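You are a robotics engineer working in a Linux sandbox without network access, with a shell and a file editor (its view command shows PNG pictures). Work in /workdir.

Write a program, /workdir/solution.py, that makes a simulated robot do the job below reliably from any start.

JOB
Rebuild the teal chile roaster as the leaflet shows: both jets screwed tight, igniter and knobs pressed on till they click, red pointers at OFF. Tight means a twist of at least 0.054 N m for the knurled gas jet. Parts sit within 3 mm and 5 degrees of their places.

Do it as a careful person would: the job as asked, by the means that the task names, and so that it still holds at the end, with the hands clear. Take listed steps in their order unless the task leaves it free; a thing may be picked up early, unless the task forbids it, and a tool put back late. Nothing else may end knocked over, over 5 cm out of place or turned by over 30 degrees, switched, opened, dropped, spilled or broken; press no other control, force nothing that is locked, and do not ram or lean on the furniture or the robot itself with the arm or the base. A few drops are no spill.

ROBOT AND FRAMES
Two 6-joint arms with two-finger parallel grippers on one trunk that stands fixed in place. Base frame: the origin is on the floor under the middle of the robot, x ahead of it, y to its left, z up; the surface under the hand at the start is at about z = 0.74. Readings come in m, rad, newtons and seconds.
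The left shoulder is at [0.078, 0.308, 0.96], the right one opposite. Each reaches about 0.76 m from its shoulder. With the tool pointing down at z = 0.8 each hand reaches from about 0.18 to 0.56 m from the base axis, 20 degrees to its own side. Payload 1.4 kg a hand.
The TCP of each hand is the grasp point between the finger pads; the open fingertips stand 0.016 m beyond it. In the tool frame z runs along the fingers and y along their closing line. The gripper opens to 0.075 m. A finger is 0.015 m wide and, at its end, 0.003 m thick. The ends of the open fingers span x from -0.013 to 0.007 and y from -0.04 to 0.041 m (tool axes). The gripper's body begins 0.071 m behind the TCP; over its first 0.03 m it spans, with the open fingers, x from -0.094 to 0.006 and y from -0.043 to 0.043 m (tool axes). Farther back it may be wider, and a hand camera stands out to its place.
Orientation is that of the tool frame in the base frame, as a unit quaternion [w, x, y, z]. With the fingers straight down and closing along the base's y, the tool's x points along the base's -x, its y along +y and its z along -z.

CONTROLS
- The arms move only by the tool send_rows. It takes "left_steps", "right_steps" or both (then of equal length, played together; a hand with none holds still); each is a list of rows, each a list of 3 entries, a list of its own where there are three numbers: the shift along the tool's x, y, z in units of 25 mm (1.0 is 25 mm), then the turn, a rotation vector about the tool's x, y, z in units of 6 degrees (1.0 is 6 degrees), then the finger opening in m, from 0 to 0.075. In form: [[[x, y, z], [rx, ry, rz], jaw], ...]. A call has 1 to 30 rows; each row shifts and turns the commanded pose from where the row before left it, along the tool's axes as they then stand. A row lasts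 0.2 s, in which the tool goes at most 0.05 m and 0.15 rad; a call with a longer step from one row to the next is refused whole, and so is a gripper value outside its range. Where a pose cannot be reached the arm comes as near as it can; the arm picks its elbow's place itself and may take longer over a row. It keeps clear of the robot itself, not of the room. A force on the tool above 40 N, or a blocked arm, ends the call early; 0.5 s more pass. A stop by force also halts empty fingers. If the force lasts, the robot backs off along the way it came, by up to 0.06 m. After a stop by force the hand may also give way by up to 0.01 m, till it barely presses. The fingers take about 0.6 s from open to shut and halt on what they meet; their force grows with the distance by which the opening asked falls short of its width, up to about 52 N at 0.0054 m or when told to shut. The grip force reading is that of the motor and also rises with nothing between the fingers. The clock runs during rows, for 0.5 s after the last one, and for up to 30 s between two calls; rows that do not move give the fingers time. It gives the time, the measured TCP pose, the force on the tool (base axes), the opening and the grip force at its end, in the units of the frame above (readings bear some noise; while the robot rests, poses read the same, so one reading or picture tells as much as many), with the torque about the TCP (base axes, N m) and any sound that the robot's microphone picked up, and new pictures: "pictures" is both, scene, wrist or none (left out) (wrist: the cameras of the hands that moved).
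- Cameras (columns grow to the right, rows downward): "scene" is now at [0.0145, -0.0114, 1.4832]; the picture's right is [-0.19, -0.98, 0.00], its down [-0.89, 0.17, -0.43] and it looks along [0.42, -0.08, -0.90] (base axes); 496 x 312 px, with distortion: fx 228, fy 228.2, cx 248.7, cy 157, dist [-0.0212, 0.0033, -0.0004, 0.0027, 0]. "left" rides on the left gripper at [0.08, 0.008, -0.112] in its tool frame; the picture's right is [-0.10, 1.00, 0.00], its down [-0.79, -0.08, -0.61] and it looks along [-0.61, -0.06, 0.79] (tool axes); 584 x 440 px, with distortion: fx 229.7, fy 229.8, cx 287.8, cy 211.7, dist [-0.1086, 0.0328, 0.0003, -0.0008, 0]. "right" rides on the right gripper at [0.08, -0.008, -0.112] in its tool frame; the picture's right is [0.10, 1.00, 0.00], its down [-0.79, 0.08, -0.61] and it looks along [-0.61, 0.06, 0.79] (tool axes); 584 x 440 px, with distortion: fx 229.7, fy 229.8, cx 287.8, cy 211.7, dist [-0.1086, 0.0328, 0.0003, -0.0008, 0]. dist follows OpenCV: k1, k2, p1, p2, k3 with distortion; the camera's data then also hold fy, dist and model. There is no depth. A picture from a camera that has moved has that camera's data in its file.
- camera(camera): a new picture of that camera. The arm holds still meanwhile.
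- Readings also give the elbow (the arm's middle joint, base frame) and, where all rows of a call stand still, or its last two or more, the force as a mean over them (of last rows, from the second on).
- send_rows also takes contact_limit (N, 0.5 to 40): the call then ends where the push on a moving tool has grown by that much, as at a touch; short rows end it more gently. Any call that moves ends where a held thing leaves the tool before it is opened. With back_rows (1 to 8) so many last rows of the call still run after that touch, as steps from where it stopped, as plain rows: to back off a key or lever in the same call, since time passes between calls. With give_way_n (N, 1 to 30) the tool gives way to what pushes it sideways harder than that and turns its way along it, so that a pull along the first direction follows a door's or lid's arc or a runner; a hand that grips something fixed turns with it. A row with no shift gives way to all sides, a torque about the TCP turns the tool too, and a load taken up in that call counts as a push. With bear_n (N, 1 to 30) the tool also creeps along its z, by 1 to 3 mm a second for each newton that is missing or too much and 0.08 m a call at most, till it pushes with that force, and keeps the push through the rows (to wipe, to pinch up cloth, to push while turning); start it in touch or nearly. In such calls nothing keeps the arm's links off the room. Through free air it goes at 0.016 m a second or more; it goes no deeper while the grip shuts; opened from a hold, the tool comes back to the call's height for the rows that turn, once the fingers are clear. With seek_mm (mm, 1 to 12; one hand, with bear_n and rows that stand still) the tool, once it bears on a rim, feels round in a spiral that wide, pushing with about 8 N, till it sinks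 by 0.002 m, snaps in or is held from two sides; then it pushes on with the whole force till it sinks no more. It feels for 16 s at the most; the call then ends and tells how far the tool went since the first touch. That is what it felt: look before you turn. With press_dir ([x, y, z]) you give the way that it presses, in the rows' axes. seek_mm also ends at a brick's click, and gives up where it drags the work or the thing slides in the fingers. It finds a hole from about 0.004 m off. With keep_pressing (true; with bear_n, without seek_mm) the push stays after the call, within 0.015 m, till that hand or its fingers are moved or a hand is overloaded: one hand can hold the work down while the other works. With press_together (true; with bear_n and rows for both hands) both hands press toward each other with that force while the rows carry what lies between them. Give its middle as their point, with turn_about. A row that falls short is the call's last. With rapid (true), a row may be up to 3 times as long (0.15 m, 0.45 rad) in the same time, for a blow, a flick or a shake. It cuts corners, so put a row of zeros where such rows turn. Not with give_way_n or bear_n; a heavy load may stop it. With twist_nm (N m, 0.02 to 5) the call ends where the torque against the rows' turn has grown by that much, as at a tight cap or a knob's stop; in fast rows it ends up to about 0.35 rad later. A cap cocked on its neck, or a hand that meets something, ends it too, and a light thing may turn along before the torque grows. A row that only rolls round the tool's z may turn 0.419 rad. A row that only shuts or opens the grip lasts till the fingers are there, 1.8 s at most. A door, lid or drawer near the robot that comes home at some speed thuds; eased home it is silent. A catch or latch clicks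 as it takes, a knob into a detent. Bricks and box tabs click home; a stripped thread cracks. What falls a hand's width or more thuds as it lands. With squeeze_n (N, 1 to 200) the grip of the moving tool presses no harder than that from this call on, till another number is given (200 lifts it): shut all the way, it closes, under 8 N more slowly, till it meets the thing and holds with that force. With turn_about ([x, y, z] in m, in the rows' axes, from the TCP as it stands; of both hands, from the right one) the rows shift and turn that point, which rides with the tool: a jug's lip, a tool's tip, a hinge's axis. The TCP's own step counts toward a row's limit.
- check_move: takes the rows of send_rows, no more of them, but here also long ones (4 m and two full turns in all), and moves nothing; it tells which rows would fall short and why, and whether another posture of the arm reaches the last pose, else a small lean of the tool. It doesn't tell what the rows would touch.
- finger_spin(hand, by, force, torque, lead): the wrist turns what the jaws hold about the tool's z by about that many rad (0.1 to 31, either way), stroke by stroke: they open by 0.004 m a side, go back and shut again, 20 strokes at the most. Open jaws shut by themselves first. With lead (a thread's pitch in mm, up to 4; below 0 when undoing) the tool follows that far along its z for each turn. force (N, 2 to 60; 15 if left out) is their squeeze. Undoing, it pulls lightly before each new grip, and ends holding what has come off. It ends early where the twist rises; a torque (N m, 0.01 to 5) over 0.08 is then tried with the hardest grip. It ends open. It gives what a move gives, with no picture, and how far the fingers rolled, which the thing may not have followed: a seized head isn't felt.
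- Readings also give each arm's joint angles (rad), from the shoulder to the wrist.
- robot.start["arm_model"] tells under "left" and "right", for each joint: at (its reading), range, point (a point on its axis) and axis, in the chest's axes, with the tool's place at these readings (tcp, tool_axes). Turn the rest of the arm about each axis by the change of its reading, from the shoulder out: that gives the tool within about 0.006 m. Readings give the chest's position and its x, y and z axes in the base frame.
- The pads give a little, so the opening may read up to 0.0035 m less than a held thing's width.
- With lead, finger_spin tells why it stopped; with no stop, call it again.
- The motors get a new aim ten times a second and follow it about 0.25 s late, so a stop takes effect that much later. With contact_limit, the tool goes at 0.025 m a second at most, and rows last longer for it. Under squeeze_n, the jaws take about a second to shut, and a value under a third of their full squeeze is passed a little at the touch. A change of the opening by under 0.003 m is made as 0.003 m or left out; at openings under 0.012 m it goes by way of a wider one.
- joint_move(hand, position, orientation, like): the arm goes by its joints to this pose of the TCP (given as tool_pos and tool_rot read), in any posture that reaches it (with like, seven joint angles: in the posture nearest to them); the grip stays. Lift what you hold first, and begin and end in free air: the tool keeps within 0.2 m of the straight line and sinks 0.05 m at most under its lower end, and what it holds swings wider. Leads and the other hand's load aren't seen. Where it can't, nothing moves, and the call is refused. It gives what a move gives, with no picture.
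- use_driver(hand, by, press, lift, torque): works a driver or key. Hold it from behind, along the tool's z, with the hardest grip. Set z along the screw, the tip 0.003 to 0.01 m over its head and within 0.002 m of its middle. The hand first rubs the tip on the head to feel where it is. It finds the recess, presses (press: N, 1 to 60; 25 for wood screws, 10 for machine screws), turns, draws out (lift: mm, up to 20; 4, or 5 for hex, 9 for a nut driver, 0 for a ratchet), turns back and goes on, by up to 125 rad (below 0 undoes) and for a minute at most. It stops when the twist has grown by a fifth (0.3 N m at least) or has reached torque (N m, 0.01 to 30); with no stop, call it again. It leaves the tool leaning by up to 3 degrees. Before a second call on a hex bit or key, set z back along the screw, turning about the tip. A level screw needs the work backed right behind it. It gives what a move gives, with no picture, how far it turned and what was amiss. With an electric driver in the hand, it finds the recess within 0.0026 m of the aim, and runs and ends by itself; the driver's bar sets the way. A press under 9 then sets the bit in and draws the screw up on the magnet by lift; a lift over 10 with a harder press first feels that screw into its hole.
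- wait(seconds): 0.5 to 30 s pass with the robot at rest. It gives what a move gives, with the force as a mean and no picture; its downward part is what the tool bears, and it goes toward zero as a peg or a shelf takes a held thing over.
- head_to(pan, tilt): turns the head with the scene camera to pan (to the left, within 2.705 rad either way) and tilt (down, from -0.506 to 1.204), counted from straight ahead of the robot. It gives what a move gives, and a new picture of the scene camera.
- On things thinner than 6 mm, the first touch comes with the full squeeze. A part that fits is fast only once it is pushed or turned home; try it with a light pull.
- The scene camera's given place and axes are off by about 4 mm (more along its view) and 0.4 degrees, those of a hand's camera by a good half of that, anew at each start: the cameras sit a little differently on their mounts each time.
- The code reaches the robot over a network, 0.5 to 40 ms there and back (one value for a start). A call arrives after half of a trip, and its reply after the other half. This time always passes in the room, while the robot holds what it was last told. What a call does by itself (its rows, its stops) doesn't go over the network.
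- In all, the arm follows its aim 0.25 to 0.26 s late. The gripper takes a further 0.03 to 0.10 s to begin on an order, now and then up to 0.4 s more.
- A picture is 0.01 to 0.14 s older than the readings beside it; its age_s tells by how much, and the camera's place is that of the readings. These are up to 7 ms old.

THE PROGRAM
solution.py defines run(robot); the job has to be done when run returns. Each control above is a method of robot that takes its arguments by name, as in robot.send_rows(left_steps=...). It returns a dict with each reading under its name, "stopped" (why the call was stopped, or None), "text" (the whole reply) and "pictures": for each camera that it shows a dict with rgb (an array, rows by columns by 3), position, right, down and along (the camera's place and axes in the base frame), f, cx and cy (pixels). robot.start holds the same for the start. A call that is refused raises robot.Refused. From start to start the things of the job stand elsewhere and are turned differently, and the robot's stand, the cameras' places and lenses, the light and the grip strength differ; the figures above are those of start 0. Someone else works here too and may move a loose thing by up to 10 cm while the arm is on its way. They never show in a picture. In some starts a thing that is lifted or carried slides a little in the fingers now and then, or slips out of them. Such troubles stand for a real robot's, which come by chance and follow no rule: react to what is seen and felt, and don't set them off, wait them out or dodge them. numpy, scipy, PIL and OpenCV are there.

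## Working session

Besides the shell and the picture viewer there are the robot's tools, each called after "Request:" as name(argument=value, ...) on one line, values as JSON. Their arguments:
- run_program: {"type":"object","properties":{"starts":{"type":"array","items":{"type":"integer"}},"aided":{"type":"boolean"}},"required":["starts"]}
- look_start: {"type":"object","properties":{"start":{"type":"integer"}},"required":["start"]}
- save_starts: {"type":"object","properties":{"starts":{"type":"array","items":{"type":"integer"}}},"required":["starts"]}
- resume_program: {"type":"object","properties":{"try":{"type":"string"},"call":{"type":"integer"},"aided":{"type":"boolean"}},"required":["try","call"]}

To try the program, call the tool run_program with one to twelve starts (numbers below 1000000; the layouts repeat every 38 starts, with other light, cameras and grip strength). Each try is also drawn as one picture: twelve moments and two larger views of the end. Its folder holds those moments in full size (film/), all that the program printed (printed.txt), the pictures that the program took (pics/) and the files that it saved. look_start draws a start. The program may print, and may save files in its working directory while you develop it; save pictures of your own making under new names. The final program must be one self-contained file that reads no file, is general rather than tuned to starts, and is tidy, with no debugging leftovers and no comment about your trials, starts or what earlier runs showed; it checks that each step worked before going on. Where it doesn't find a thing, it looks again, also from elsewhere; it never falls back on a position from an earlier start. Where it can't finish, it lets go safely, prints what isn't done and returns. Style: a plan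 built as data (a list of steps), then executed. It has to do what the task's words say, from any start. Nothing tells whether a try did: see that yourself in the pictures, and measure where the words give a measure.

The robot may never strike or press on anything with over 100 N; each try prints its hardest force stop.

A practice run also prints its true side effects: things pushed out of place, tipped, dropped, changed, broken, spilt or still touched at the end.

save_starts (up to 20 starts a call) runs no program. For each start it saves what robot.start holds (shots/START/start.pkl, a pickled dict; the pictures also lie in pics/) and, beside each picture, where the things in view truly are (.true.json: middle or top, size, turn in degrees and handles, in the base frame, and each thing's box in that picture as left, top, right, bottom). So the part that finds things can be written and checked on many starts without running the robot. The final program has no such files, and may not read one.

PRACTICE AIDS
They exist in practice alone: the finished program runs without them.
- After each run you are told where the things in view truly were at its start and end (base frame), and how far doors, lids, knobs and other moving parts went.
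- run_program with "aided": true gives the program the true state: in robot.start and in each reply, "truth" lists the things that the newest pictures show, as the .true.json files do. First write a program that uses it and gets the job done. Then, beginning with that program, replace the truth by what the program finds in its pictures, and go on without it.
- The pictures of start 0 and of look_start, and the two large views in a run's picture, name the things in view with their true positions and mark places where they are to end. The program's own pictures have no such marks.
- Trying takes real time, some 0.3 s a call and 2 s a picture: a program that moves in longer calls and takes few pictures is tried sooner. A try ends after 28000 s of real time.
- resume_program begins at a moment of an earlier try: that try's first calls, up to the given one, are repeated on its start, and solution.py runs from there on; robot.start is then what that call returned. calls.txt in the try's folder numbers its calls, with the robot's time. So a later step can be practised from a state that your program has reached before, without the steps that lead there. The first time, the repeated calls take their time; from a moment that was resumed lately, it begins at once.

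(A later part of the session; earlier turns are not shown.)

```bash
cd /workdir; cat src/84_skills.py
```

```text
# --------------------------------------------------------- moving the parts

# Where to try around a seat, in units of its play, along and across the camera's view.
HOPS = [(0, 0), (1.2, 0), (-1.2, 0), (0.6, 1), (-0.6, -1), (0.6, -1), (-0.6, 1),
        (0, 0), (2.4, 0), (-2.4, 0), (1.8, 1), (-1.8, -1), (1.8, -1), (-1.8, 1), (0, 2), (0, -2)]


def clear_height(grip, grasp, top):
    """By how much the fingers have to rise from a grasp to be clear of what they straddle."""
    return top + 9 - carry(grasp, hand_points(grip.opening)[0])[:, 2].min()


def top_of(kind, pose):
    return carry(pose, kind.surface)[:, 2].max()


def hover(bench, arm, grip, pose):
    """Bring the open hand to rest at a pose above a grasp, and take a picture."""
    arm.jaw = grip.opening
    bench.move(arm, pose)
    arm.settle(pose, tries=1)
    return bench.shoot(arm)


def reach_down(arm, grip, grasp, height):
    """Bring the open hand down to a grasp from that height."""
    back, above = grip.way_out(grasp, height)
    if norm((above - arm.pose)[:2, 3]) > 2:
        arm.settle(above, 1.5, 2, PADS[:3, 3])
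    arm.line(back, grasp)
    arm.settle(grasp, 0.8, 3, PADS[:3, 3])
    note("reached", twist(arm.pose, grasp))
    if arm.pose[2, 3] > grasp[2, 3] + 4:
        arm.failures.append(grasp)
        raise Trouble("something is in the fingers' way")


def close_on(arm, grip, grasp, height):
    """Go down to a grasp and take hold. Gives the pose of the still open hand."""
    reach_down(arm, grip, grasp, height)
    reached = arm.pose
    arm.grip(0, squeeze_n=grip.squeeze)
    note("gripped", arm.width, grip.width, twist(arm.pose, grasp))
    if not grip.fits(arm.width):
        arm.failures.append(grasp)
        raise Trouble("the fingers did not close on the part")
    return reached


def let_go(arm, grip, height):
    arm.relax()
    arm.grip(grip.opening + grip.spare)
    arm.load = None
    arm.line(*grip.way_out(arm.pose, height))


def by_handle(shot, pose):
    """The pose of the screen as its handle alone tells it, which is what counts for the fingers."""
    guess, shot.bodies = pose @ HANDLE_PLACE, shot.others(SCREEN.shape)
    places = grid(guess[:2, 3], 30, 2).reshape(-1, 3) + (0, 0, guess[2, 3])
    starts = HANDLE.guesses(shot, [at(0, 0, 0, yaw_of(guess) + turn) for turn in range(-12, 13, 4)], places, 1)
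    fit = max((fit_edges(shot, HANDLE, start, spread(4, 1.5, 1, 5), (8, 6, 4, 2, 2)) for start in (guess, *starts)),
              key=lambda fit: fit.score)
    note("handle", fit.score, twist(fit.pose, guess))
    if fit.score < 0.5:
        raise Trouble("the screen's handle can't be made out")
    return fit.pose @ inv(HANDLE_PLACE)


def approach(bench, arm, part, grip, grasp):
    """Measure a part anew from above a grasp on it. Gives the hand's pose for it and the height."""
    planned = part.pose @ grasp
    height = clear_height(grip, planned, top_of(part.kind, part.pose))
    shot = hover(bench, arm, grip, grip.way_out(planned, height)[-1])
    pose = bench.remeasure(arm, shot, part).pose
    if part.kind is SCREEN and part in bench.loose:
        pose = by_handle(shot, pose)
        part.pose = bench.rest(SCREEN, pose)[0]
    change = twist(pose @ grasp, planned)
    if part not in bench.loose or norm(change[:3]) > 12 or norm(change[3:]) > 0.25:
        part.doubt()
        raise Trouble(f"the {part.kind.name} is not where it was")
    return pose @ grasp, height


def pick(bench, route):
    arm, part, grip = route.arm, route.part, route.grip
    grasp, height = approach(bench, arm, part, grip, route.grasp)
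    try:
        reached = close_on(arm, grip, grasp, height)
        if part.kind is JET and arm.width > 14.7 and not part.misses:
            raise Trouble("the fingers hold the jet from end to end")
    except Trouble:
        part.doubt()
        part.misses += 1
        if part.misses > 1:
            bench.forget(part)
        raise
    bench.loose.remove(part)
    # The fingers square the part up between them, but not along their faces.
    offset = twist(inv(reached @ PADS) @ grasp @ PADS, np.eye(4)) * (1, 0, 1, 0, 1, 0)
    arm.load, arm.hold, arm.weight = part, grip, part.kind.weight
    arm.held = PADS @ nudge(np.eye(4), offset) @ inv(route.grasp @ PADS)
    arm.line(raised(arm.pose, part.kind.lift + 10))


def rake(bench, part):
    """Roll a lying part out into the open, with one fingertip behind it and the other ahead."""
    cost, arm, start, pull = plan_rake(bench, part)
    note("rake", cost, start, pull)
    if cost > 2 * HOPELESS:
        bench.forget(part)
        raise Trouble(f"no finger gets behind the {part.kind.name}")
    start, height = approach(bench, arm, part, RAKE, inv(part.pose) @ start)
    reach_down(arm, RAKE, start, height)
    arm.line(pull @ start, pace=4)
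    arm.settle(pull @ start, tries=1)
    part.pose = pull @ part.pose
    part.doubt()
    arm.line(raised(arm.pose, height + 10))
    bench.remeasure(arm, bench.shoot(arm), part)


def fetch(bench, step):
    """Take up a part for a step, or first set it free: one that lies in the way, or else the easiest."""
    def rank(route):
        pose = route.part.pose
        in_the_way = pose[2, 3] > ROASTER.level - 10 or (step.kind is SUPPORT and tilt_of(pose) > 15)
        return route.cost > HOPELESS, not in_the_way, route.cost

    route = min((Route(bench, part, step) for part in bench.search(step.kind)), key=rank)
    note("route", route.cost, route.arm.side, route.part.pose, route.part.pose @ route.grasp)
    if route.cramped and tilt_of(route.part.pose) > 80 and step.kind in (JET, IGNITER):
        rake(bench, route.part)
    elif route.cost < HOPELESS:
        pick(bench, route)
    else:
        bench.forget(route.part)
        raise Trouble(f"the {step.kind.name} lies where no hand can take it")


def slid_supports(arm, shot):
    """Of all ways in which the pads may hold a support, those where it is darker than what lies beside it."""
    plane = grid((20, 38), (42, 50), 3).reshape(-1, 3)[:, [0, 2, 1]]
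    gaps = norm(plane[:, None] - SUPPORT.surface * (1, 0, 1)).min(1)
    spots, beside = plane[gaps < 8], plane[abs(gaps - 6.5) < 1.5][::2]
    within = (cores := SUPPORT.cores[BLACK] * (1, 0, 1))[norm(beside[:, None] - cores).argmin(1)]
    poses = np.array([[pivoted(arm.held, angle)] * len(spots) for angle in range(-110, 111, 5)])
    poses[..., :3, 3] += (PADS[:3, 3] - carry(poses[:, 0], spots)) * (1, 0, 1)
    poses, darkness = poses.reshape(-1, 4, 4), shot.bands[..., BLACK]
    inner, outer = (shot.project(carry(arm.pose @ poses, points)) for points in (within, beside))
    contrast = np.clip(shot.sample(darkness, inner) - shot.sample(darkness, outer), -0.15, 0.15)
    seen = shot.sample(shot.unhidden, inner) * shot.sample(shot.unhidden, outer)
    ends = carry(poses, np.array([(0, 0, 0), (50, 0, 67)])).reshape(-1, 6)
    return list(poses[best_apart(ends, (seen * contrast).sum(1), 9, 40)])


def swings(arm, shot):
    """Poses in the tool frame to which a load that is held far from its middle may have swung or slid."""
    if arm.load.kind is SUPPORT:
        return [pivoted(arm.held, angle) for angle in range(-48, 49, 6)] + slid_supports(arm, shot)
    if arm.load.kind in (LARGE_RING, LARGE_COVER):
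        axis = np.cross(arm.pose[2, :3], (arm.held - PADS)[:3, 3])
        return [pivoted(arm.held, angle, axis / norm(axis)) for angle in (-10, -5, 5, 10, 15, 20)]
    return []


def fit_load(arm, shot, model, slides, turns, reaches):
    """Fit the part in a hand to a picture. It may have moved between the pads by about so much."""
    def fit(held, start=None):
        lever = np.eye(6)
        lever[:3, 3:] = np.cross(np.eye(3), (held - PADS)[:3, 3]).T
        lever = np.kron(np.eye(2), arm.pose[:3, :3]) @ lever * np.r_[slides, np.radians(turns)]
        return fit_edges(shot, model, arm.pose @ held, lever @ lever.T, reaches, start)

    def merit(fit):
        change = twist(fit.pose, arm.pose @ before)
        return fit.score * min(1, fit.count / 35) - norm(change[:3]) / 500 - norm(change[3:]) / 12

    kind, before = arm.load.kind, arm.held
    best = best_nearby(lambda start: fit(before, start), arm.pose @ before)
    if best.score < 0.65 and (starts := swings(arm, shot)):
        swung = max(map(fit, starts), key=merit)
        best = swung if merit(swung) > max(merit(best) + 0.1, 0.46) else best
    note("load " + kind.name, shot, kind, best, twist(inv(arm.pose) @ best.pose, arm.held))
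    if best.score > 0.4:
        arm.held = inv(arm.pose) @ best.pose
    if kind is IGNITER and pin(shot, arm.pose @ arm.held @ END_FOR_END) > 0.2 + 3 * pin(shot, arm.pose @ arm.held):
        arm.held = before @ END_FOR_END
    unknown = kind is SUPPORT and best.score < 0.33 and best.count > 20
    newly_unknown, arm.load.doubtful = unknown and not arm.load.doubtful, unknown
    if newly_unknown or norm(twist(arm.held, before)[3:]) > 0.2:
        raise Trouble(f"the {kind.name} has turned in the fingers")


def watch_load(bench, arm, distance, *fitting):
    """Fit an arm's load to a picture that the other hand takes from the side. Gives the landmarks in it."""
    load = arm.pose @ arm.held
    face = load[:3, 1] if arm.load.kind is SUPPORT else np.array([0, 0.4, 0])
    face = face * np.sign(face @ (0.3, arm.sign, 0))
    try:
        shot = bench.look(bench.other(arm), load[:3, 3], distance, face + (0.2, 0, -0.9))
    except Unseen:
        return []
    if shot.landmarks:
        fit_load(arm, shot, *fitting)
    return shot.landmarks


def measure_load(bench, arm):
    """Fit the part in the hand. Its own camera sees a support edge on, and little of the screen."""
    shot, kind = bench.shoot(arm), arm.load.kind
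    if not arm.hold.fits(arm.width):
        raise Trouble(f"the {kind.name} is no longer in the hand")
    if kind is SUPPORT:
        shot.landmarks += watch_load(bench, arm, 240, kind, (3, 0.1, 3), (0.1, 3, 0.1), (6, 4, 3, 2, 2))
    else:
        fit_load(arm, shot, kind, (2, 0.7, 1.2), (1.5, 3, 2), (9, 6, 4, 3, 2, 2))
    if kind is SCREEN and (arm.pose @ arm.held - arm.pose)[1, 3] * arm.sign < -50:
        shot.landmarks += watch_load(bench, arm, 270, RIM, (1.5, 1.5, 2), (3, 3, 3), (12, 9, 6, 4, 3, 2, 2))
    return shot


def watch_igniter(bench, arm):
    """Measure the igniter in one hand against the roaster, from two sides with the other. Tells whether it did."""
    before, sides = arm.held, ((0.7, 0.4 * arm.sign, -0.65), (-0.3, 0.7 * arm.sign, -0.6))
    with suppress(Unseen):
        pose = bench.inspect(bench.other(arm), IGNITER, inv(bench.roaster) @ arm.pose @ before, sides,
                             spread(3, 3, 7, 5))
        if pose is not None:
            arm.held = inv(arm.pose) @ bench.roaster @ pose
    note("watched", twist(arm.pose @ arm.held, arm.pose @ before))
    if norm(twist(arm.held, before)[3:]) > 0.2:
        raise Trouble("the igniter has turned in the fingers")
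    return arm.held is not before


def take_aim(bench, arm, pose, on_roaster):
    """Bring the load to a pose and measure it there, or a little to the side. Gives a picture from there."""
    aside = arm.load.kind.aside * on_roaster
    spot = min((pose @ at(0, y, 0) for y in (aside, -aside)), key=arm.strain)
    bench.move(arm, spot)
    arm.settle(spot, tries=1)
    shot = measure_load(bench, arm)
    if aside:
        arm.settle(pose, tries=1)
        shot = bench.shoot(arm)
    if on_roaster and arm.load.kind is IGNITER and gaze_of(pose) > 65 and watch_igniter(bench, arm):
        shot.landmarks.append(ROASTER)
    return shot


def lower(arm, pose):
    """Shake the load down while it sinks, and lean on it a little. Gives the height where it stays."""
    def height():
        return (arm.pose @ arm.held - pose @ arm.held)[2, 3]

    # A long pin that jams is freed by a push that gives way to all sides.
    for push, low, steered in [(0, 2, True), (2.5, 0, True)] + [(2.5, 1.5, False)] * (arm.load.kind.rim > 6):
        before = np.inf
        while low < height() < before - 1.5:
            before = height()
            arm.shake(arm.aim(raised(pose, max(0, before - 5)) if steered else arm.pose, (0, 0, -push)), 0.6)
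        arm.weight = 0.0
    return height()


def went_in(kind, depths):
    """Whether the last of the heights at which a part has come to rest is that of its seat."""
    *earlier, depth = depths
    if kind not in (JET, IGNITER):
        return depth < max(0.55 * kind.rim, max(depths) - 0.7 * kind.rim)
    return 0.7 < (np.median(earlier) - depth) / kind.rim < 1.2 if len(earlier) > 1 else depth < 2.8


def seek(bench, arm, station):
    """Lower the load to a pose and, while it rests too high, to others around. Tells whether it went in."""
    def hand(height=0.0):
        return at(*shift, height) @ bench.roaster @ place @ inv(arm.held)

    kind, place, depths, shift = arm.load.kind, inv(bench.roaster) @ station, [], (0, 0)
    on_roaster = place[2, 3] > -20
    for hop in HOPS[:8] if kind.steady else HOPS:
        arm.weight = kind.weight
        if depths:
            arm.line(hand(kind.lift + 6))
        if hop == (0, 0) or depths[-1] > kind.rim + 5:
            shift = (0, 0)
            shot = take_aim(bench, arm, hand(kind.lift + 8), on_roaster)
        if on_roaster and ROASTER not in shot.landmarks and not bench.surveyed:
            raise Unseen("the roaster is not where it was")
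        ahead = (bench.roaster @ place - shot.pose)[:2, 3]
        shift = kind.play * np.array([ahead, ahead[::-1] * (-1, 1)]).T @ hop / norm(ahead)
        arm.settle(hand(kind.lift), 0.5, 4, arm.held[:3, 3])
        note("poised", bench, arm, place, shift)
        if kind is SCREEN:
            arm.settle(hand(), 0.5, 4, arm.held[:3, 3])    # nothing guides it, so it is steered all the way
            note("lowered", bench, arm, place, 0.0)
            return True
        depths.append(lower(arm, hand()))
        note("lowered", bench, arm, place, depths[-1])
        if went_in(kind, depths) if on_roaster else depths[-1] < 6:
            return True
    arm.failures.append(hand())
    return False


def set_down(bench, arm):
    part = arm.load
    part.pose = arm.pose @ arm.held
    let_go(arm, arm.hold, clear_height(arm.hold, arm.pose, top_of(part.kind, part.pose)))
    bench.loose.append(part)
    return part


def pull_free(bench, arm):
    """Lift the load off what it rests on. If it is jammed there, let it go rather than drag things along."""
    start = arm.pose
    arm.line(raised(start, 35))
    arm.shake(arm.command)
    if (arm.pose - start)[2, 3] < 12:
        bench.forget(part := set_down(bench, arm))
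        raise Trouble(f"the {part.kind.name} is jammed")


def tip_over(bench, arm):
    """Let a flat part go on bare table, to take it anew once it lies there. Tells whether there is a way to."""
    cost, pose = plan_tipping(arm, arm.load.kind, arm.hold, arm.held, bench.relief(arm=arm))
    note("tipping", cost, pose)
    if cost < HOPELESS:
        bench.move(arm, raised(pose, 30))
        arm.settle(raised(pose, 30 if arm.load.doubtful else 8), tries=1)
        lower(arm, pose)
        bench.forget(set_down(bench, arm))
    return cost < HOPELESS


def put_back(bench):
    """Set the part in the hand down where it was taken."""
    seek(bench, bench.carrier, bench.carrier.load.pose)
    part = set_down(bench, bench.carrier)
    part.pose = bench.rest(part.kind, part.pose)[0]
    part.doubt()


def sits_right(step, pose, room):
    off, turn = (pose - step.seat)[:3, 3], wrap(yaw_of(inv(step.seat) @ pose), step.kind.symmetry)
    note("confirm", off, tilt_of(pose), turn)
    return (norm(off[:2]) < room and abs(off[2]) < max(3, 0.4 * step.kind.rim) and tilt_of(pose) < step.kind.lean
            and (abs(turn) < 4.2 or step.kind.symmetry == ROUND))


def confirm(bench, arm, step, part):
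    """Look whether a part sits on its seat, if in doubt from more sides, and book it so."""
    # At first the part is asked to sit well inside the 3 mm, since this measure has its own error.
    room = min(3.0, 2.2 + 0.25 * bench.rejected.count(step))
    if step.kind is SCREEN:
        with suppress(Trouble):
            part.pose = by_handle(bench.look(arm, (part.pose @ HANDLE_PLACE)[:3, 3], 150), part.pose)
    guess, poses = inv(bench.roaster) @ part.pose, []
    for directions in ((RIGHTWARD, LEFTWARD), (FORWARD, DOWNWARD)):
        if (pose := bench.inspect(arm, step.kind, guess, directions)) is not None:
            poses.append(pose)
            mean = nudge(pose, twist(poses[0], pose) / 2)
            part.pose = bench.roaster @ mean
            if sits_right(step, mean, room):
                bench.loose.remove(part)
                return bench.fitted.append(step)
    if not poses:
        bench.forget(part)
    part.doubt()
    bench.rejected.append(step)
    raise Trouble(f"the {step.kind.name} does not sit right")


def deliver(bench, step):
    """Bring the part in the hand to its seat, or to where a hand can take it better."""
    arm, part = bench.carrier, bench.carrier.load
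    route = Route(bench, part, step)
    note("station", route.cost, route.final, route.station)
    if part.kind.slab and (part.doubtful or route.cost > AWKWARD) and tip_over(bench, arm):
        return None
    if route.cost > 2 * HOPELESS:
        return put_back(bench)
    if not seek(bench, arm, route.station) and not part.kind.steady:
        pull_free(bench, arm)
        if part.kind is SUPPORT:
            tip_over(bench, arm)
        elif part.kind is JET or part.pose[2, 3] < ROASTER.level - 20:
            put_back(bench)
        raise Trouble(f"the {part.kind.name} does not go into its seat")
    set_down(bench, arm)
    if route.final:
        confirm(bench, arm, step, part)
    else:
        part.pose = bench.rest(part.kind, part.pose)[0]


# ----------------------------------------------------- fastening the parts

SWING = 109.0    # degrees that the wrist rolls to either side


def take_seated(bench, arm, grip, grasp, top):
    """Take hold of something on the roaster, by a grasp and below a top in the roaster's frame."""
    height = clear_height(grip, grasp, top)
    shot = hover(bench, arm, grip, raised(bench.roaster @ grasp, height))
    if ROASTER not in shot.landmarks and not bench.surveyed:
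        raise Unseen("the roaster is not where it was")
    close_on(arm, grip, bench.roaster @ grasp, height)
    return height


def take_fitted(bench, arm, grip, grasp, step):
    """Take hold of a step's part on its seat. If the fingers find nothing there, it counts as lost."""
    try:
        return take_seated(bench, arm, grip, inv(bench.roaster) @ grasp, top_of(step.kind, step.seat))
    except Trouble:
        if arm.width < 4:
            bench.fitted.remove(step)
            bench.lose(step.kind, bench.roaster @ step.seat)
        raise


def screw(bench, step):
    """Screw a jet down in strokes of the wrist, until it holds against three fresh grips running."""
    def grasp(yaw):
        point = carry(bench.roaster @ step.seat, (0, 0, max(0.5, 3 - turned / 360)))
        return pinch(point, arm.heading(point) + yaw)

    def roll(start, angle):
        """Turn clockwise. Gives the twist in N m, as the motor and the joint's lag tell it."""
        arm.play([arm.aim(grasp(yaw)) for yaw in np.linspace(start, start - angle, angle // 8 + 2)[1:]])
        lag = (arm.command - arm.bias - arm.q)[5]
        return (arm.reply[arm.side + "_torque"][2] + lag * STIFFNESS[5] / 1000) / 2

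    def regrip(yaw):
        """Open, roll back if the wrist is near its limit, and close again."""
        arm.relax()
        arm.grip(grip.opening)
        if yaw < 31 - SWING:
            arm.follow([arm.aim(grasp(back)) for back in np.linspace(yaw, SWING, 20)], 46)
            yaw = SWING
        arm.settle(grasp(yaw), 1.2, 2)
        arm.grip(0, squeeze_n=grip.squeeze)
        if not grip.fits(arm.width):
            raise Trouble("the fingers did not close on the jet")
        return yaw

    grip, turned, holds, last_hold = Grip(None, 13.7, 23, 30), 0, 0, 0
    arm = bench.nearer_arm(carry(bench.roaster, step.seat[:3, 3]))
    take_fitted(bench, arm, grip, grasp(-20), step)
    arm.grip(grip.opening)
    idle, yaw = np.mean([roll(start, 20) for start in (-20, -40, -60)]), -80
    while holds < 3:
        if turned > 1700:
            raise Trouble("the jet does not get tight")
        if yaw < 31 - SWING or (holds and last_hold == turned):
            yaw = regrip(yaw)
        angle = 31 if 45 < turned < 1000 and not holds else 8
        effort = roll(yaw, angle) - idle
        yaw, turned = yaw - angle, turned + angle
        if effort > 0.1:
            holds, last_hold = holds + 1, turned
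        elif turned > last_hold + 32:
            holds = 0
        note("screw", turned, effort, idle, arm.width, twist(arm.pose, grasp(yaw)))
    let_go(arm, grip, 25)


def press(bench, step):
    """Push a part home, harder and harder until it clicks."""
    kind, relief, options = step.kind, bench.relief(without=step), []
    for arm, grip in itertools.product(bench.arms, kind.grips[-2:]):
        grasps = (bench.roaster @ step.seat @ kind.turns[:, None] @ grip.poses).reshape(-1, 4, 4)
        cost = hand_costs(arm, grasps, grip.opening, relief) + 15 * (grip is not kind.grips[-1])
        cost[cost < np.inf] += np.minimum(arm.strain(arm.overshoot(grasps[cost < np.inf], (0, 0, -28))), 100)
        options.append((cost.min(), arm, grip, grasps[cost.argmin()]))
    cost, arm, grip, grasp = min(options, key=lambda option: option[0])
    note("press", cost, arm.side, grasp, grip.width)
    height = take_fitted(bench, arm, grip, grasp, step)
    pose, clicks = arm.pose, arm.clicks
    for force in range(8, 37, 4):
        arm.follow([arm.aim(pose, (0, 0, -force))], 15)
        arm.shake(arm.command, np.interp(force, (16, 28), (0, 0.7)))
        note("push", force, twist(arm.pose, pose), arm.clicks - clicks)
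        if arm.clicks > clicks:
            return let_go(arm, grip, height)
    arm.failures.append(grasp)
    raise Trouble(f"the {kind.name} does not click")


# ------------------------------------------------------ sliding the roaster

STRETCH = 12.0    # by so much the arm gives before the roaster follows


def drag(bench, arm, grip, shift):
    """Pull the roaster along the table, bearing some of its weight and building up the force that it takes."""
    goal, force, lift, bench.surveyed = frame(shift) @ arm.pose, 9.0, 6.0, False
    for _ in range(14):
        before = arm.pose
        left = (goal - before)[:3, 3] * (1, 1, 0)
        if left @ shift < 8 * norm(shift) or (before - goal)[2, 3] > 5:
            break
        way = left / norm(left)
        pose = frame(-way * max(0, norm(left) - 20)) @ goal
        try:
            arm.follow([arm.aim(pose, way * force + (0, 0, lift))], 15)
        except Blocked:
            lift = min(lift + 2, 12)
        if not grip.fits(arm.width):
            raise Trouble("the roaster has slipped out of the fingers")
        bench.calibration.put(ROASTER, frame((arm.pose - before)[:3, 3]) @ bench.roaster, 6, 3)
        force = np.clip(force + 0.15 * (pose - arm.pose)[:3, 3] @ way, 0, 17)
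    note("drag", arm.pose, twist(arm.pose, goal), force, lift, arm.width)


def towing_grasp(bench, arm, shift):
    """A grasp on the igniter's socket or the burner's collar. Pulled by the one that trails, the roaster veers."""
    across, options = wrap(yaw_of(bench.roaster), 180) - 90 * arm.sign, []
    for point, yaw, grip in (((*SOCKET, 1.5), -45 * arm.sign, Grip(None, 18.8, 33)),
                             ((42.6, 0, 0.5), across, Grip(None, 4.8, 19))):
        point = carry(bench.roaster, point)
        grasps, trails = pinches(point, [yaw], range(0, 50, 3)), point[0] > bench.roaster[0, 3]
        cost = (arm.strain(grasps) + arm.strain(raised(grasps, 20)) + 0.5 * tilt_of(grasps) + 50 * trails
                + np.minimum(arm.strain(at(shift - 25, 0, 0) @ grasps), 60)
                + 30 * sum(norm(pose[:3, 3] - point) < 50 for pose in arm.failures))
        options.append((cost.min(), grip, grasps[cost.argmin()]))
    cost, grip, grasp = min(options, key=lambda option: option[0])
    if cost == np.inf:
        raise Trouble("the roaster is out of reach")
    return grip, grasp


def bring_roaster(bench):
    """Slide the roaster straight in, to where upright hands can work on it."""
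    arm = bench.nearer_arm(bench.roaster[:3, 3])
    lane = carry(bench.roaster, (-32, 0, 0))[1]
    goal = 345 if abs(yaw_of(bench.roaster)) < 90 else 320
    for _ in range(10):
        if bench.roaster[0, 3] < goal + 18:
            return
        shift = max(-100, goal - bench.roaster[0, 3]) - STRETCH
        grip, grasp = towing_grasp(bench, arm, shift)
        take_seated(bench, arm, grip, inv(bench.roaster) @ grasp, 9)
        try:
            drag(bench, arm, grip, np.array([shift, np.clip(lane - grasp[1, 3], -10, 10), 0]))
        except Trouble:
            arm.failures.append(grasp)
            raise
        let_go(arm, grip, 35)
        if ROASTER not in bench.shoot(arm).landmarks:
            bench.survey_roaster(arm)
    raise Trouble("the roaster does not come within reach")
```

```bash
cd /workdir; cat src/80_bench.py
```

```text
# --------------------------------------------------------------- the bench

TABLE_PLACES = grid((490, 0), (330, 570), 3).reshape(-1, 3)
LEFTWARD, RIGHTWARD, FORWARD, DOWNWARD = (0.3, 0.8, -1), (0.3, -0.8, -1), (0.9, 0, -1), (0, 0, -1)    # looks
ARMS_APART = 155.0    # the robot keeps the middles of its arms about so far from each other
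VIEW_ATTITUDES = np.array([hand_pose((0, 0, 0), yaw, lean) @ at(0, 0, 0, roll)
                           for yaw in range(-75, 76, 25) for lean in range(0, 61, 5)
                           for roll in range(-90, 91, 30)])


class Bench:
    """Both arms, and what their cameras have told about the things on the table."""

    def __init__(self, robot):
        self.robot, self.calibration = robot, Calibration()
        self.arms = [Arm(robot, side, self.calibration) for side in SHOULDER]
        self.loose = []     # parts that lie about
        self.fitted = []    # steps whose parts sit on their seats
        self.rejected = []  # steps whose parts were found to sit badly, once for each time
        self.traces = {kind: [] for kind in KINDS}    # where parts were lost sight of
        self.unsought = set()    # kinds that have not been looked for since
        self.cleared = []        # places where the search in hand has found no part after all
        self.surveyed = False    # whether the roaster has been looked for since it was last seen

    @property
    def roaster(self):
        return self.calibration.place(ROASTER)

    @property
    def carrier(self):
        """The arm that holds a part, if any does."""
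        return next((arm for arm in self.arms if arm.load), None)

    def fixtures(self, without=None):
        return ([(landmark.shape, self.calibration.place(landmark)) for landmark in LANDMARKS]
                + [(step.kind.shape, self.roaster @ step.seat) for step in self.fitted
                   if step is not without])

    def bodies(self, without=None):
        poses = {part: part.pose for part in self.loose}
        poses.update({arm.load: arm.pose @ arm.held for arm in self.arms if arm.load})
        return self.fixtures(without) + [(part.kind.shape, pose) for part, pose in poses.items()
                                         if part is not without]

    def around(self, arm, without=None):
        """What lies in an arm's view or way. That includes the other hand while it holds something."""
        return self.bodies(without) + self.busy_hand(self.other(arm))

    def busy_hand(self, arm):
        return [(hand_shape(round(arm.width)), arm.pose), (CAMERA_BODY, arm.pose)] if arm.load else []

    def relief(self, without=None, arm=None):
        bodies = self.around(arm, arm.load) if arm else self.bodies(without)
        return Relief([*bodies, (KEEP_OUT, self.calibration.place(BOARD))])

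    def lying(self, kind):
        return [part for part in self.loose if part.kind is kind]

    def free_seats(self, kind):
        return [self.roaster @ step.seat for step in PLAN
                if step.kind is kind and step not in self.fitted]

    def homes(self, kind):
        return [self.calibration.place(STAND) @ home for home in kind.homes]

    def other(self, arm):
        return self.arms[arm is self.arms[0]]

    def nearer_arm(self, point):
        return min(self.arms, key=lambda arm: norm(point - SHOULDER[arm.side]))

    # Moving the cameras

    def park(self, arm):
        pose = hand_pose((250, 450 * arm.sign, 960), 40 * arm.sign, 10)
        if norm(arm.pose[:3, 3] - pose[:3, 3]) > 60:
            arm.follow(arm.way_to(pose, self.relief(arm=arm)))

    def move(self, arm, pose):
        self.park(self.other(arm))
        arm.follow(arm.way_to(pose, self.relief(arm=arm)))

    def viewpoints(self, arm, point, distance, direction):
        """Poses from which the hand camera sees a point past the fingers, about so, the best first."""
        other, attitudes = self.other(arm), at(0, 0, 0, arm.heading(point)) @ VIEW_ATTITUDES
        sights = attitudes[:, :3, :3] @ (-0.27, 0, 0.96)
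        slant = np.degrees(np.arccos(np.clip(sights @ direction / norm(direction), -1, 1)))
        slant += 60 * (cast(self.busy_hand(other), point, -sights)[1] == FINGER)
        backs = np.arange(0, 121, 30)[:, None]
        poses = np.array([attitudes] * len(backs))
        poses[..., :3, 3] = point - (distance + backs[..., None]) * sights - poses[..., :3, :3] @ arm.mount[:3, 3]
        cost = (slant + 0.15 * backs + 3 * arm.strain(poses) + 3 * norm(arm.angles(poses) - arm.q)).ravel()
        poses = poses.reshape(-1, 4, 4)[cost < np.inf]
        cost = cost[cost < np.inf]
        cost[self.relief(arm=arm).clearance(poses, arm.outline(), 22) < 20] = np.inf
        if other.load:
            gap = norm(skeleton(arm.side, poses)[:, :, None] - skeleton(other.side, other.pose)).min((1, 2))
            cost += np.interp(gap - ARMS_APART, (0, 45), (45, 0), left=np.inf)
        return poses[best_apart(carry(poses, np.array([(0, 0, -150)]))[:, 0], -cost, 35, 12)]

    def look(self, arm, point, distance, direction=DOWNWARD):
        """Take a picture of a point. If the other arm is loaded it stays, and this one goes back the same way."""
        if not arm.load:
            arm.jaw = 75.0
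        if not (guest := self.other(arm).load):
            self.park(self.other(arm))
        for pose in self.viewpoints(arm, point, distance, np.array(direction)):
            path = [arm.command, *arm.way_to(pose, self.relief(arm=arm))]
            if not guest or arm.can_follow(path):
                arm.follow(path)
                arm.play([arm.command])
                shot = self.shoot(arm)
                if guest:
                    arm.follow(path[::-1])
                return shot
        raise Unseen("no view of the place can be reached")

    def shoot(self, arm):
        """Take a picture, and by the landmarks in it correct the calibration and the places of things."""
        shot, place = arm.shoot(self.around(arm)), self.calibration.place
        before = {landmark: place(landmark) for landmark in LANDMARKS}
        shot.landmarks = [landmark for landmark in LANDMARKS if self.sight(arm, shot, landmark)]
        self.surveyed &= ROASTER not in shot.landmarks
        for part in self.loose:
            nearest = min(LANDMARKS, key=lambda landmark: norm((before[landmark] - part.pose)[:3, 3]))
            part.pose = place(nearest) @ inv(before[nearest]) @ part.pose
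        arm.locate(shot, self.around(arm))
        return shot

    # Landmarks

    def sight(self, arm, shot, landmark, reach=0):
        """Measure a landmark where it is expected, or up to so far from there."""
        calibration = self.calibration
        calibration.doubt(landmark, 0.15, 0.04)
        expected = calibration.place(landmark)
        H = calibration.sensitivity(arm.side, arm.q, expected[:3, 3], landmark)
        doubt = calibration.spread(H)
        try:
            fits = [fit_edges(shot, landmark, expected, 4 * doubt, (6, 4, 2, 2))]
            if fits[0].score < 0.65:
                fits += [fit_edges(shot, landmark, expected, 4 * doubt, (16, 12, 8, 6, 4, 2, 2))]
            if reach and fits[-1].score < 0.55:
                fits += [fit_edges(shot, landmark, guess, 4 * doubt + spread(10, 1, 0.2, 3),
                                   (10, 8, 6, 4, 3, 2, 2))
                         for guess in landmark.candidates(shot, expected, reach, reach / 10,
                                                          range(-9, 10, 3), 5)]
        except Unseen:
            return False
        fit = max(fits, key=lambda fit: fit.score)
        seen = twist(fit.pose, expected)
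        surprise = seen @ inv(doubt) @ seen
        note("sight " + landmark.name, shot, landmark, fit, seen, surprise)
        if fit.count < 60 or fit.score < np.interp(surprise, (8, 15, 30, 31), (0.32, 0.42, 0.42, 0.55)):
            return False
        if surprise > 30:
            calibration.doubt(landmark, norm(seen[:2]), abs(np.degrees(seen[5])))
        calibration.update(H, seen, fit.information / (4 if landmark is ROASTER else 16))
        arm.locate(shot, self.around(arm))
        return True

    def survey_roaster(self, arm):
        for distance, direction in ((240, DOWNWARD), (320, DOWNWARD), (220, FORWARD)):
            shot = self.look(arm, carry(self.roaster, (-30, 0, 0)), distance, direction)
            if ROASTER in shot.landmarks or self.sight(arm, shot, ROASTER, 55):
                self.surveyed = True
                return
        self.find_landmarks()
        raise Trouble("the roaster was not where it had been")

    def find_landmarks(self):
        """Find the roaster, the board and the stand with the head's camera."""
        for arm in self.arms:
            self.park(arm)
        missing = list(LANDMARKS)
        for pan, tilt in ((0, 0.95), (0.35, 0.85), (-0.35, 0.85)):
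            picture = self.robot.head_to(pan=pan, tilt=tilt)["pictures"]["scene"]
            shot = Shot(picture, camera_pose(picture))
            for landmark in list(missing):
                fit = overview(shot, landmark)
                note("overview " + landmark.name, shot, landmark, fit)
                if fit.score > 0.35:
                    self.calibration.put(landmark, fit.pose, 8, 1.5)
                    missing.remove(landmark)
            if not missing:
                return
        raise Trouble(f"the {missing[0].name} is not in sight")

    def place_lens(self, arm):
        """Measure where the hand camera sits, by its own fingers over the bare table."""
        for y in (300, 360, 240):
            self.move(arm, hand_pose((320, y * arm.sign, 910), -90 * arm.sign))
            shot, hand = arm.shoot([]), arm.pose
            fit = fit_edges(shot, Fingers(arm.width), hand, spread(3, 3, 0.01, 0.01), (10, 6, 4, 2, 2))
            note("fingers", shot, None, fit, (inv(fit.pose) @ hand)[:3, 3])
            if fit.score > 0.55:
                arm.lens_shift += (inv(fit.pose) @ hand)[:3, 3]
                return
        raise Trouble(f"the {arm.side} fingers can't be made out")

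    # Parts

    def rest(self, kind, pose):
        """The pose in which a part would lie about here, and whether it would lie level."""
        seats = [seat for seat in self.free_seats(kind) if abs(seat[2, 3] - pose[2, 3]) < 3]
        for home in self.homes(kind) + seats:
            if norm(home[:2, 3] - pose[:2, 3]) < 6 and pose[2, 2] > 0.98:
                return at(*pose[:2, 3], home[2, 3], yaw_of(pose)), True
        if (rest := kind.rest_like(pose)) is not None:
            ground, placed, under = Relief(self.fixtures()), pose @ inv(rest), carry(rest, kind.surface)
            high = ground.height(carry(placed, under[under[:, 2] < 2])).max()
            borne = ground.height(circle(placed[:3, 3], 4, 3)).min() > high - 1
            if borne and abs(high - placed[2, 3]) < 5 and tilt_of(placed) < kind.lean + 2:
                return at(*placed[:2, 3], high, yaw_of(placed)) @ rest, True
        return self.grounded(kind, pose), False

    def grounded(self, kind, pose):
        """A pose brought into touch with the table or the board, if it lies in them or just above."""
        points = carry(pose, kind.surface)
        floor = Relief(self.fixtures()).height(points + circle((0, 0, 0), 3, 3)[:, None, :3]).min(0)
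        rise = (np.minimum(floor, TABLE + BOARD_TOP) - points[:, 2]).max()
        return raised(pose, rise if rise > -6 else 0)

    def examine(self, arm, shot, kind, pose):
        """Fit a part to a picture, starting from about this pose."""
        def fit(pose, reaches, aslant):
            pose, level = (self.grounded(kind, pose), False) if aslant else self.rest(kind, pose)
            doubt = spread(6, 0.5, 0.5, 8) if level else spread(6, 3, 8, 8)
            return fit_edges(shot, kind, pose, doubt + arm.spread_at(pose[:3, 3]), reaches)

        def turned_fit(pose, aslant):
            pose = kind.best_turn(shot, fit(pose, (9, 6, 4, 3, 2), aslant).pose)[0]
            return fit(pose, (9, 5, 3, 2, 2) if kind is SCREEN else (3, 2, 2), aslant)

        first = turned_fit(pose, False)
        if 0.25 < first.score < 0.6 and (second := turned_fit(first.pose, True)).score > first.score + 0.15:
            return second
        return first

    def remeasure(self, arm, shot, part):
        """Fit a known part anew, or forget it if the picture does not show it there."""
        fit = best_nearby(lambda pose: self.examine(arm, shot, part.kind, pose), part.pose)
        note("again " + part.kind.name, shot, part.kind, fit)
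        if fit.score > (0.3 if norm((fit.pose - part.pose)[:3, 3]) < 4 else 0.45):
            part.pose = self.rest(part.kind, fit.pose)[0]
        elif fit.count:
            self.forget(part)
        return fit

    def forget(self, part):
        self.loose.remove(part)
        self.lose(part.kind, part.pose)

    def lose(self, kind, pose):
        self.traces[kind].append(pose)
        self.unsought.add(kind)

    def missing(self, kind):
        there = self.loose + self.fitted + [arm.load for arm in self.arms if arm.load]
        return kind.count - sum(thing.kind is kind for thing in there)

    def take_stock(self, arm, shot):
        """Measure the known parts in a picture anew, and look for those that are missing."""
        shot.blank(self.fixtures())
        for part in [part for part in self.loose if part.kind.in_view(shot, part.pose, 20)]:
            self.remeasure(arm, shot, part)
        arm.locate(shot, self.bodies())
        shot.blank(self.bodies())
        for kind in KINDS:
            # The roaster's top is full of fittings, so it is searched only for what was lost up there.
            lost_high = any(trace[2, 3] > ROASTER.level - 20 for trace in self.traces[kind])
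            seats = [seat @ at(0, 0, 0, turn) for seat in self.free_seats(kind)
                     for turn in {0, *kind.spare_turns} if lost_high]
            self.admit(arm, shot, kind, self.homes(kind) + seats + self.traces[kind][-1:])
            if self.missing(kind):
                places = self.open_places(shot)
                places = places[lost_high | (places[:, 2] < ROASTER.level - 20)]
                self.admit(arm, shot, kind, [guess for rest in kind.rests[:1 if kind is JET else None] for guess in
                                             kind.guesses(shot, headings(rest, ROUND, 15), places, 4)])
                if kind is SCREEN and lost_high and self.missing(kind):
                    self.admit(arm, shot, kind, screen_guesses(shot))

    def open_places(self, shot):
        """Places in a picture where no known part lies. The leaflet behind the board is left out."""
        places = TABLE_PLACES[TABLE_PLACES[:, 0] < self.calibration.place(BOARD)[0, 3] + 175]
        places[:, 2] = Relief(self.fixtures()).height(places)
        places = places[(self.relief().height(places) == places[:, 2]) & (norm(places - shot.eye) < 420)]
        return places[shot.inside(shot.project(places))]

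    def admit(self, arm, shot, kind, guesses):
        """Take on the missing parts that a picture shows near these guesses, the clearest first."""
        def evidence(fit):
            return fit.score + kind.likeness(shot, fit.pose)[0]

        fits = [self.examine(arm, shot, kind, kind.best_turn(shot, guess)[0]) for guess in guesses
                if self.missing(kind) and kind.in_view(shot, guess)]
        for fit in sorted(fits, key=evidence, reverse=True):
            note("stock " + kind.name, shot, kind, fit, evidence(fit))
            new = all(norm((pose - fit.pose)[:3, 3]) > 10
                      for pose in [part.pose for part in self.lying(kind)] + self.cleared)
            clear = (fit.score > 0.45 and evidence(fit) > kind.enough) or (fit.score > 0.6 and fit.count > 100)
            if new and clear and self.missing(kind) and kind.best_turn(shot, fit.pose)[1]:
                self.loose.append(part := Part(kind, self.rest(kind, fit.pose)[0]))
                homes = self.homes(kind)
                if self.traces[kind] or (homes and all(norm((fit.pose - home)[:3, 3]) > 6 for home in homes)):
                    part.doubt()
                arm.locate(shot, self.bodies())
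                shot.blank([(kind.shape, fit.pose)])

    def survey_parts(self):
        for landmark, x in ((STAND, -20), (STAND, 160), (BOARD, -110), (BOARD, 70)):
            point = carry(self.calibration.place(landmark), (x, 0, 10))
            arm = self.nearer_arm(point)
            self.take_stock(arm, self.look(arm, point, 260))

    def search(self, kind):
        """The loose parts of a kind. Look where one was lost and, if none is known, all over the table."""
        self.study_doubtful(kind)
        near = [self.roaster, *self.traces[kind]][-1][:3, 3] * (1, 1, 0)
        points = grid((460, 0), (220, 420), (220, 210)).reshape(-1, 3)
        points = np.array([near, *sorted(points, key=lambda point: norm(point - near))])
        points[:, 2] = np.maximum(TABLE + 20, Relief(self.fixtures()).height(points, kind.radius // 2))
        self.cleared = []
        for point in points:
            if self.lying(kind) and not (kind in self.unsought and self.missing(kind)):
                break
            arm = self.nearer_arm(point)
            self.take_stock(arm, shot := self.look(arm, point, 260 + kind.radius / 4))
            self.unsought.discard(kind)
            self.study_doubtful(kind)
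            if kind.slab and self.traces[kind] and self.missing(kind):
                self.suspect(shot, kind, near)
                self.study_doubtful(kind)
        self.cleared = []
        self.unsought.discard(kind)
        if not self.lying(kind):
            self.lose(kind, self.roaster)
            raise Trouble(f"no {kind.name} is to be found")
        return self.lying(kind)

    def suspect(self, shot, kind, near):
        """Suppose a part that lies aslant at the nearest patch of its colour that nothing else explains."""
        places = self.open_places(shot)
        patches = cv2.blur(shot.likeness[kind.slab.colour] * shot.unhidden, (7, 7))
        places = places[shot.sample(patches, shot.project(places + (0, 0, 12))[:, None])[:, 0] > 0.6]
        for pose in self.cleared:
            places = places[norm(places - pose[:3, 3]) > 60]
        if len(places):
            self.loose.append(Part(kind, frame(places[norm(places - near).argmin()]) @ kind.rests[0], doubtful=True))

    def study_doubtful(self, kind):
        for part in self.lying(kind):
            if part.doubtful:
                self.study(part)

    def study(self, part):
        """Tell from three sides how a part lies, or that it is not there."""
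        kind, arm = part.kind, self.nearer_arm(part.pose[:3, 3])
        point, shots = carry(part.pose, kind.surface.mean(0)), []
        for direction in (LEFTWARD, RIGHTWARD, FORWARD):
            shots.append(self.look(arm, point, 128 + 2 * kind.radius, direction))
            shots[-1].blank([body for body in self.bodies(without=part) if body[0] is not LARGE_COVER.shape])
        if kind.slab:
            merit, pose = likeliest_slant(kind, shots, part.pose, self.relief(without=part))
            pose = self.rest(kind, pose)[0]
        else:
            holders = [pose[:3, 3] for pose in self.homes(kind) + self.free_seats(kind)]
            merit, pose = likeliest_rest(kind, shots, point, holders, Relief(self.fixtures()))
        note("study", shots, kind, merit, pose)
        if merit > (1.1 if kind.slab else 0.65):
            part.pose, part.doubtful = pose, False
        else:
            self.cleared.append(part.pose)
            self.forget(part)

    def inspect(self, arm, kind, pose, directions, doubt=spread(3, 3, 4, 5)):
        """Measure a part at the roaster from some sides. Gives its pose there, if it was seen."""
        seen = False
        for direction in directions:
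            middle = carry(self.roaster @ pose, kind.surface.mean(0))
            shot = self.look(arm, middle, 150 + kind.radius, direction)
            guess = self.roaster @ pose
            fit = best_nearby(lambda start: fit_edges(shot, kind, guess, doubt, (8, 5, 3, 2, 2), start), guess)
            note("inspect " + kind.name, shot, kind, fit)
            if fit.score > 0.4:
                pose, seen = inv(self.roaster) @ fit.pose, True
                doubt = inv(inv(doubt) + fit.information / 4) + spread(0.4, 0.4, 0.4, 0.4)
        return pose if seen else None


def best_nearby(fit_from, pose):
    """The fit from a pose or, if that one is poor, from a little to the side if that is better."""
    fit = fit_from(pose)
    if fit.score > 0.7:
        return fit
    others = [fit_from(at(*shift, 0) @ pose) for shift in ((5, 0), (-5, 0), (0, 5), (0, -5))]
    return max([fit, *others], key=lambda other: other.score + 0.05 * (other is fit))


def knurls(shot, pose):
    """How clearly a picture shows lines along a jet's axis, from -1 to 1."""
    lines = [segment((x, y, 2), (x, y, 10), 1.5) for x, y, *_ in circle((0, 0, 0), JET.shape[0].outer, 1)]
    edges = np.vstack(lines)
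    outward, edges = edges[:, :3] * (1, 1, 0) @ pose[:3, :3].T, carry_edges(pose, edges)
    sight = shot.eye - edges[:, :3]
    edges = edges[((outward * sight).sum(1) > 0.45 * norm(outward) * norm(sight)) & shot.sees(edges[:, :3], JET.shape)]
    if len(edges) < 10:
        return 0.0
    pixels, normals = edge_normals(shot, edges)
    pairs = (np.stack([pixels - 0.7 * way, pixels + 0.7 * way], 1) for way in (normals, normals[:, ::-1] * (1, -1)))
    across, along = (np.ptp(shot.sample(shot.bands[..., BLACK], pair), axis=1).mean() for pair in pairs)
    return (across - along) / (across + along + 0.01)


def pin(shot, pose):
    """The share of the igniter's pin that a picture shows as brass."""
    points = carry(pose, IGNITER.cores[BRASS])
    return np.mean(shot.likeness_at(BRASS, points[None])[0] * shot.sees(points, IGNITER.shape, pose, slack=7))


def likeliest_slant(kind, shots, guess, ground):
    """The merit and the pose of a flat part that suits all pictures best, at any slant around a guess."""
    options = []
    for pose in (guess, *kind.slab.guesses(shots, carry(guess, kind.surface.mean(0)))):
        for _ in range(2):
            pose, fits = fit_views(shots, kind, pose, spread(2.5, 2.5, 4, 4))
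        if kind is SMALL_RING and pose[2, 2] < 0:
            pose = pose @ frame((0, 0, HOOP.z0 + HOOP.z1), (np.pi, 0, 0))
        gap = 0 if kind is SUPPORT else min(7, abs(ground.clearance(pose, kind.surface, 0)))
        options.append((np.mean([fit.score for fit in fits]) + kind.slab.merits(shots, pose[None])[0] - 0.03 * gap,
                        pose))
    return max(options, key=lambda option: option[0])


def likeliest_rest(kind, shots, point, holders, ground):
    """The merit and the pose of a jet or the igniter that suits all pictures best, near a point or in a holder."""
    places = grid(point[:2], 30, 1.5).reshape(-1, 3)
    places[:, 2] = ground.height(places)
    ways = [(rest, np.vstack([places, *holders])) for rest in kind.rests]
    if kind is JET and (propped := ground.height(places, 9) > places[:, 2] + 2).any():
        ways.append((PROPPED, places[propped]))
    options, body = [], Model(kind.name, kind.shape[:2]) if kind is JET else kind
    for rest, places in ways:
        for attitude in headings(rest, kind.symmetry, 15):
            likeness = np.mean([body.likeness(shot, attitude, places) for shot in shots], 0)
            pose = frame(places[likeness.argmax()]) @ attitude
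            fits = [fit_edges(shot, kind, pose, spread(2, 0.7, 0.7, 5), (6, 4, 2, 2)) for shot in shots]
            sign = np.mean([(knurls if kind is JET else pin)(shot, fit.pose) for shot, fit in zip(shots, fits)])
            merit = (0.4 * likeness.max() + np.mean([fit.score for fit in fits]) + 0.07 * (rest is UPRIGHT)
                     + (max(0, sign - 0.15) if kind is JET else min(3 * sign, 0.6)))
            options.append((merit, nudge(pose, np.mean([twist(fit.pose, pose) for fit in fits], 0))))
    return max(options, key=lambda option: option[0])


def rim_contrast(shot, poses):
    """How well a smooth grey band shows along the screen's rim, for each of many poses."""
    def change(other):
        return np.minimum(abs(outer - other).sum(-1), 0.5)

    ring = circle((0, 0, 4), 1, 0.13)[:, :3]
    inner, outer, beyond = (shot.sample(shot.bands, shot.project(carry(poses, ring * (r, r, 1))))[..., [BLACK, METAL]]
                            for r in (95.5, 99, 105))
    grey, seen = shot.likeness_at(METAL, carry(poses, ring * (97.5, 97.5, 1)))
    merit = 0.3 * grey + seen * (change(beyond) - change(inner) - change(np.roll(outer, 1, 1)))
    return merit.sum(1) / np.maximum(seen.sum(1), 0.6 * len(ring))


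def screen_guesses(shot):
    """Poses of the screen at any height and slant above the table. Its handle is found first."""
    rays = TABLE_PLACES[::2] + (0, 0, TABLE) - shot.eye
    places = np.vstack([shot.eye + rays * (z - shot.eye[2]) / rays[:, 2:] for z in (770, 830, 890)])
    fits = [fit_edges(shot, HANDLE, guess, spread(15, 25, 10, 10), (10, 8, 6, 4, 2, 2))
            for guess in HANDLE.guesses(shot, headings(UPRIGHT, 180, 15), places, 5)]
    handle = max(fits, key=lambda fit: fit.score, default=None)
    if handle is None or handle.score < 0.55:
        return []
    angles = itertools.product([*range(-6, 7, 2), *range(174, 187, 2)], range(-40, 41, 2), range(-32, 33, 4))
    poses = np.array([np.eye(4)] * len(angles := np.array(list(angles)) + (yaw_of(handle.pose), 0, 0)))
    poses[:, :3, :3] = Rotation.from_euler("ZYX", angles, degrees=True).as_matrix()
    poses = np.vstack([frame(shot.eye + share * (handle.pose[:3, 3] - shot.eye)) @ poses @ inv(HANDLE_PLACE)
                       for share in (0.96, 1, 1.04)])
    return list(poses[best_apart(poses[:, :3, 3], rim_contrast(shot, poses), 10, 5)])


def overview(shot, landmark):
    """The best fit of a landmark anywhere in a picture of the whole table."""
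    fits = [Fit(None, 0.0, 0, None)]
    for yaw in (0, 180) if landmark is ROASTER else (0,):
        middle = at(520, 0, landmark.level, yaw)
        for rough in landmark.candidates(shot, middle, (200, 420), 12, (-5, 5), 2):
            fits += [fit_edges(shot, landmark, guess, spread(10, 2, 0.5, 5), (6, 4, 3, 2, 2))
                     for guess in landmark.candidates(shot, rough, 16, 4, range(-15, 16, 3), 1)]
    return max(fits, key=lambda fit: fit.score)
```

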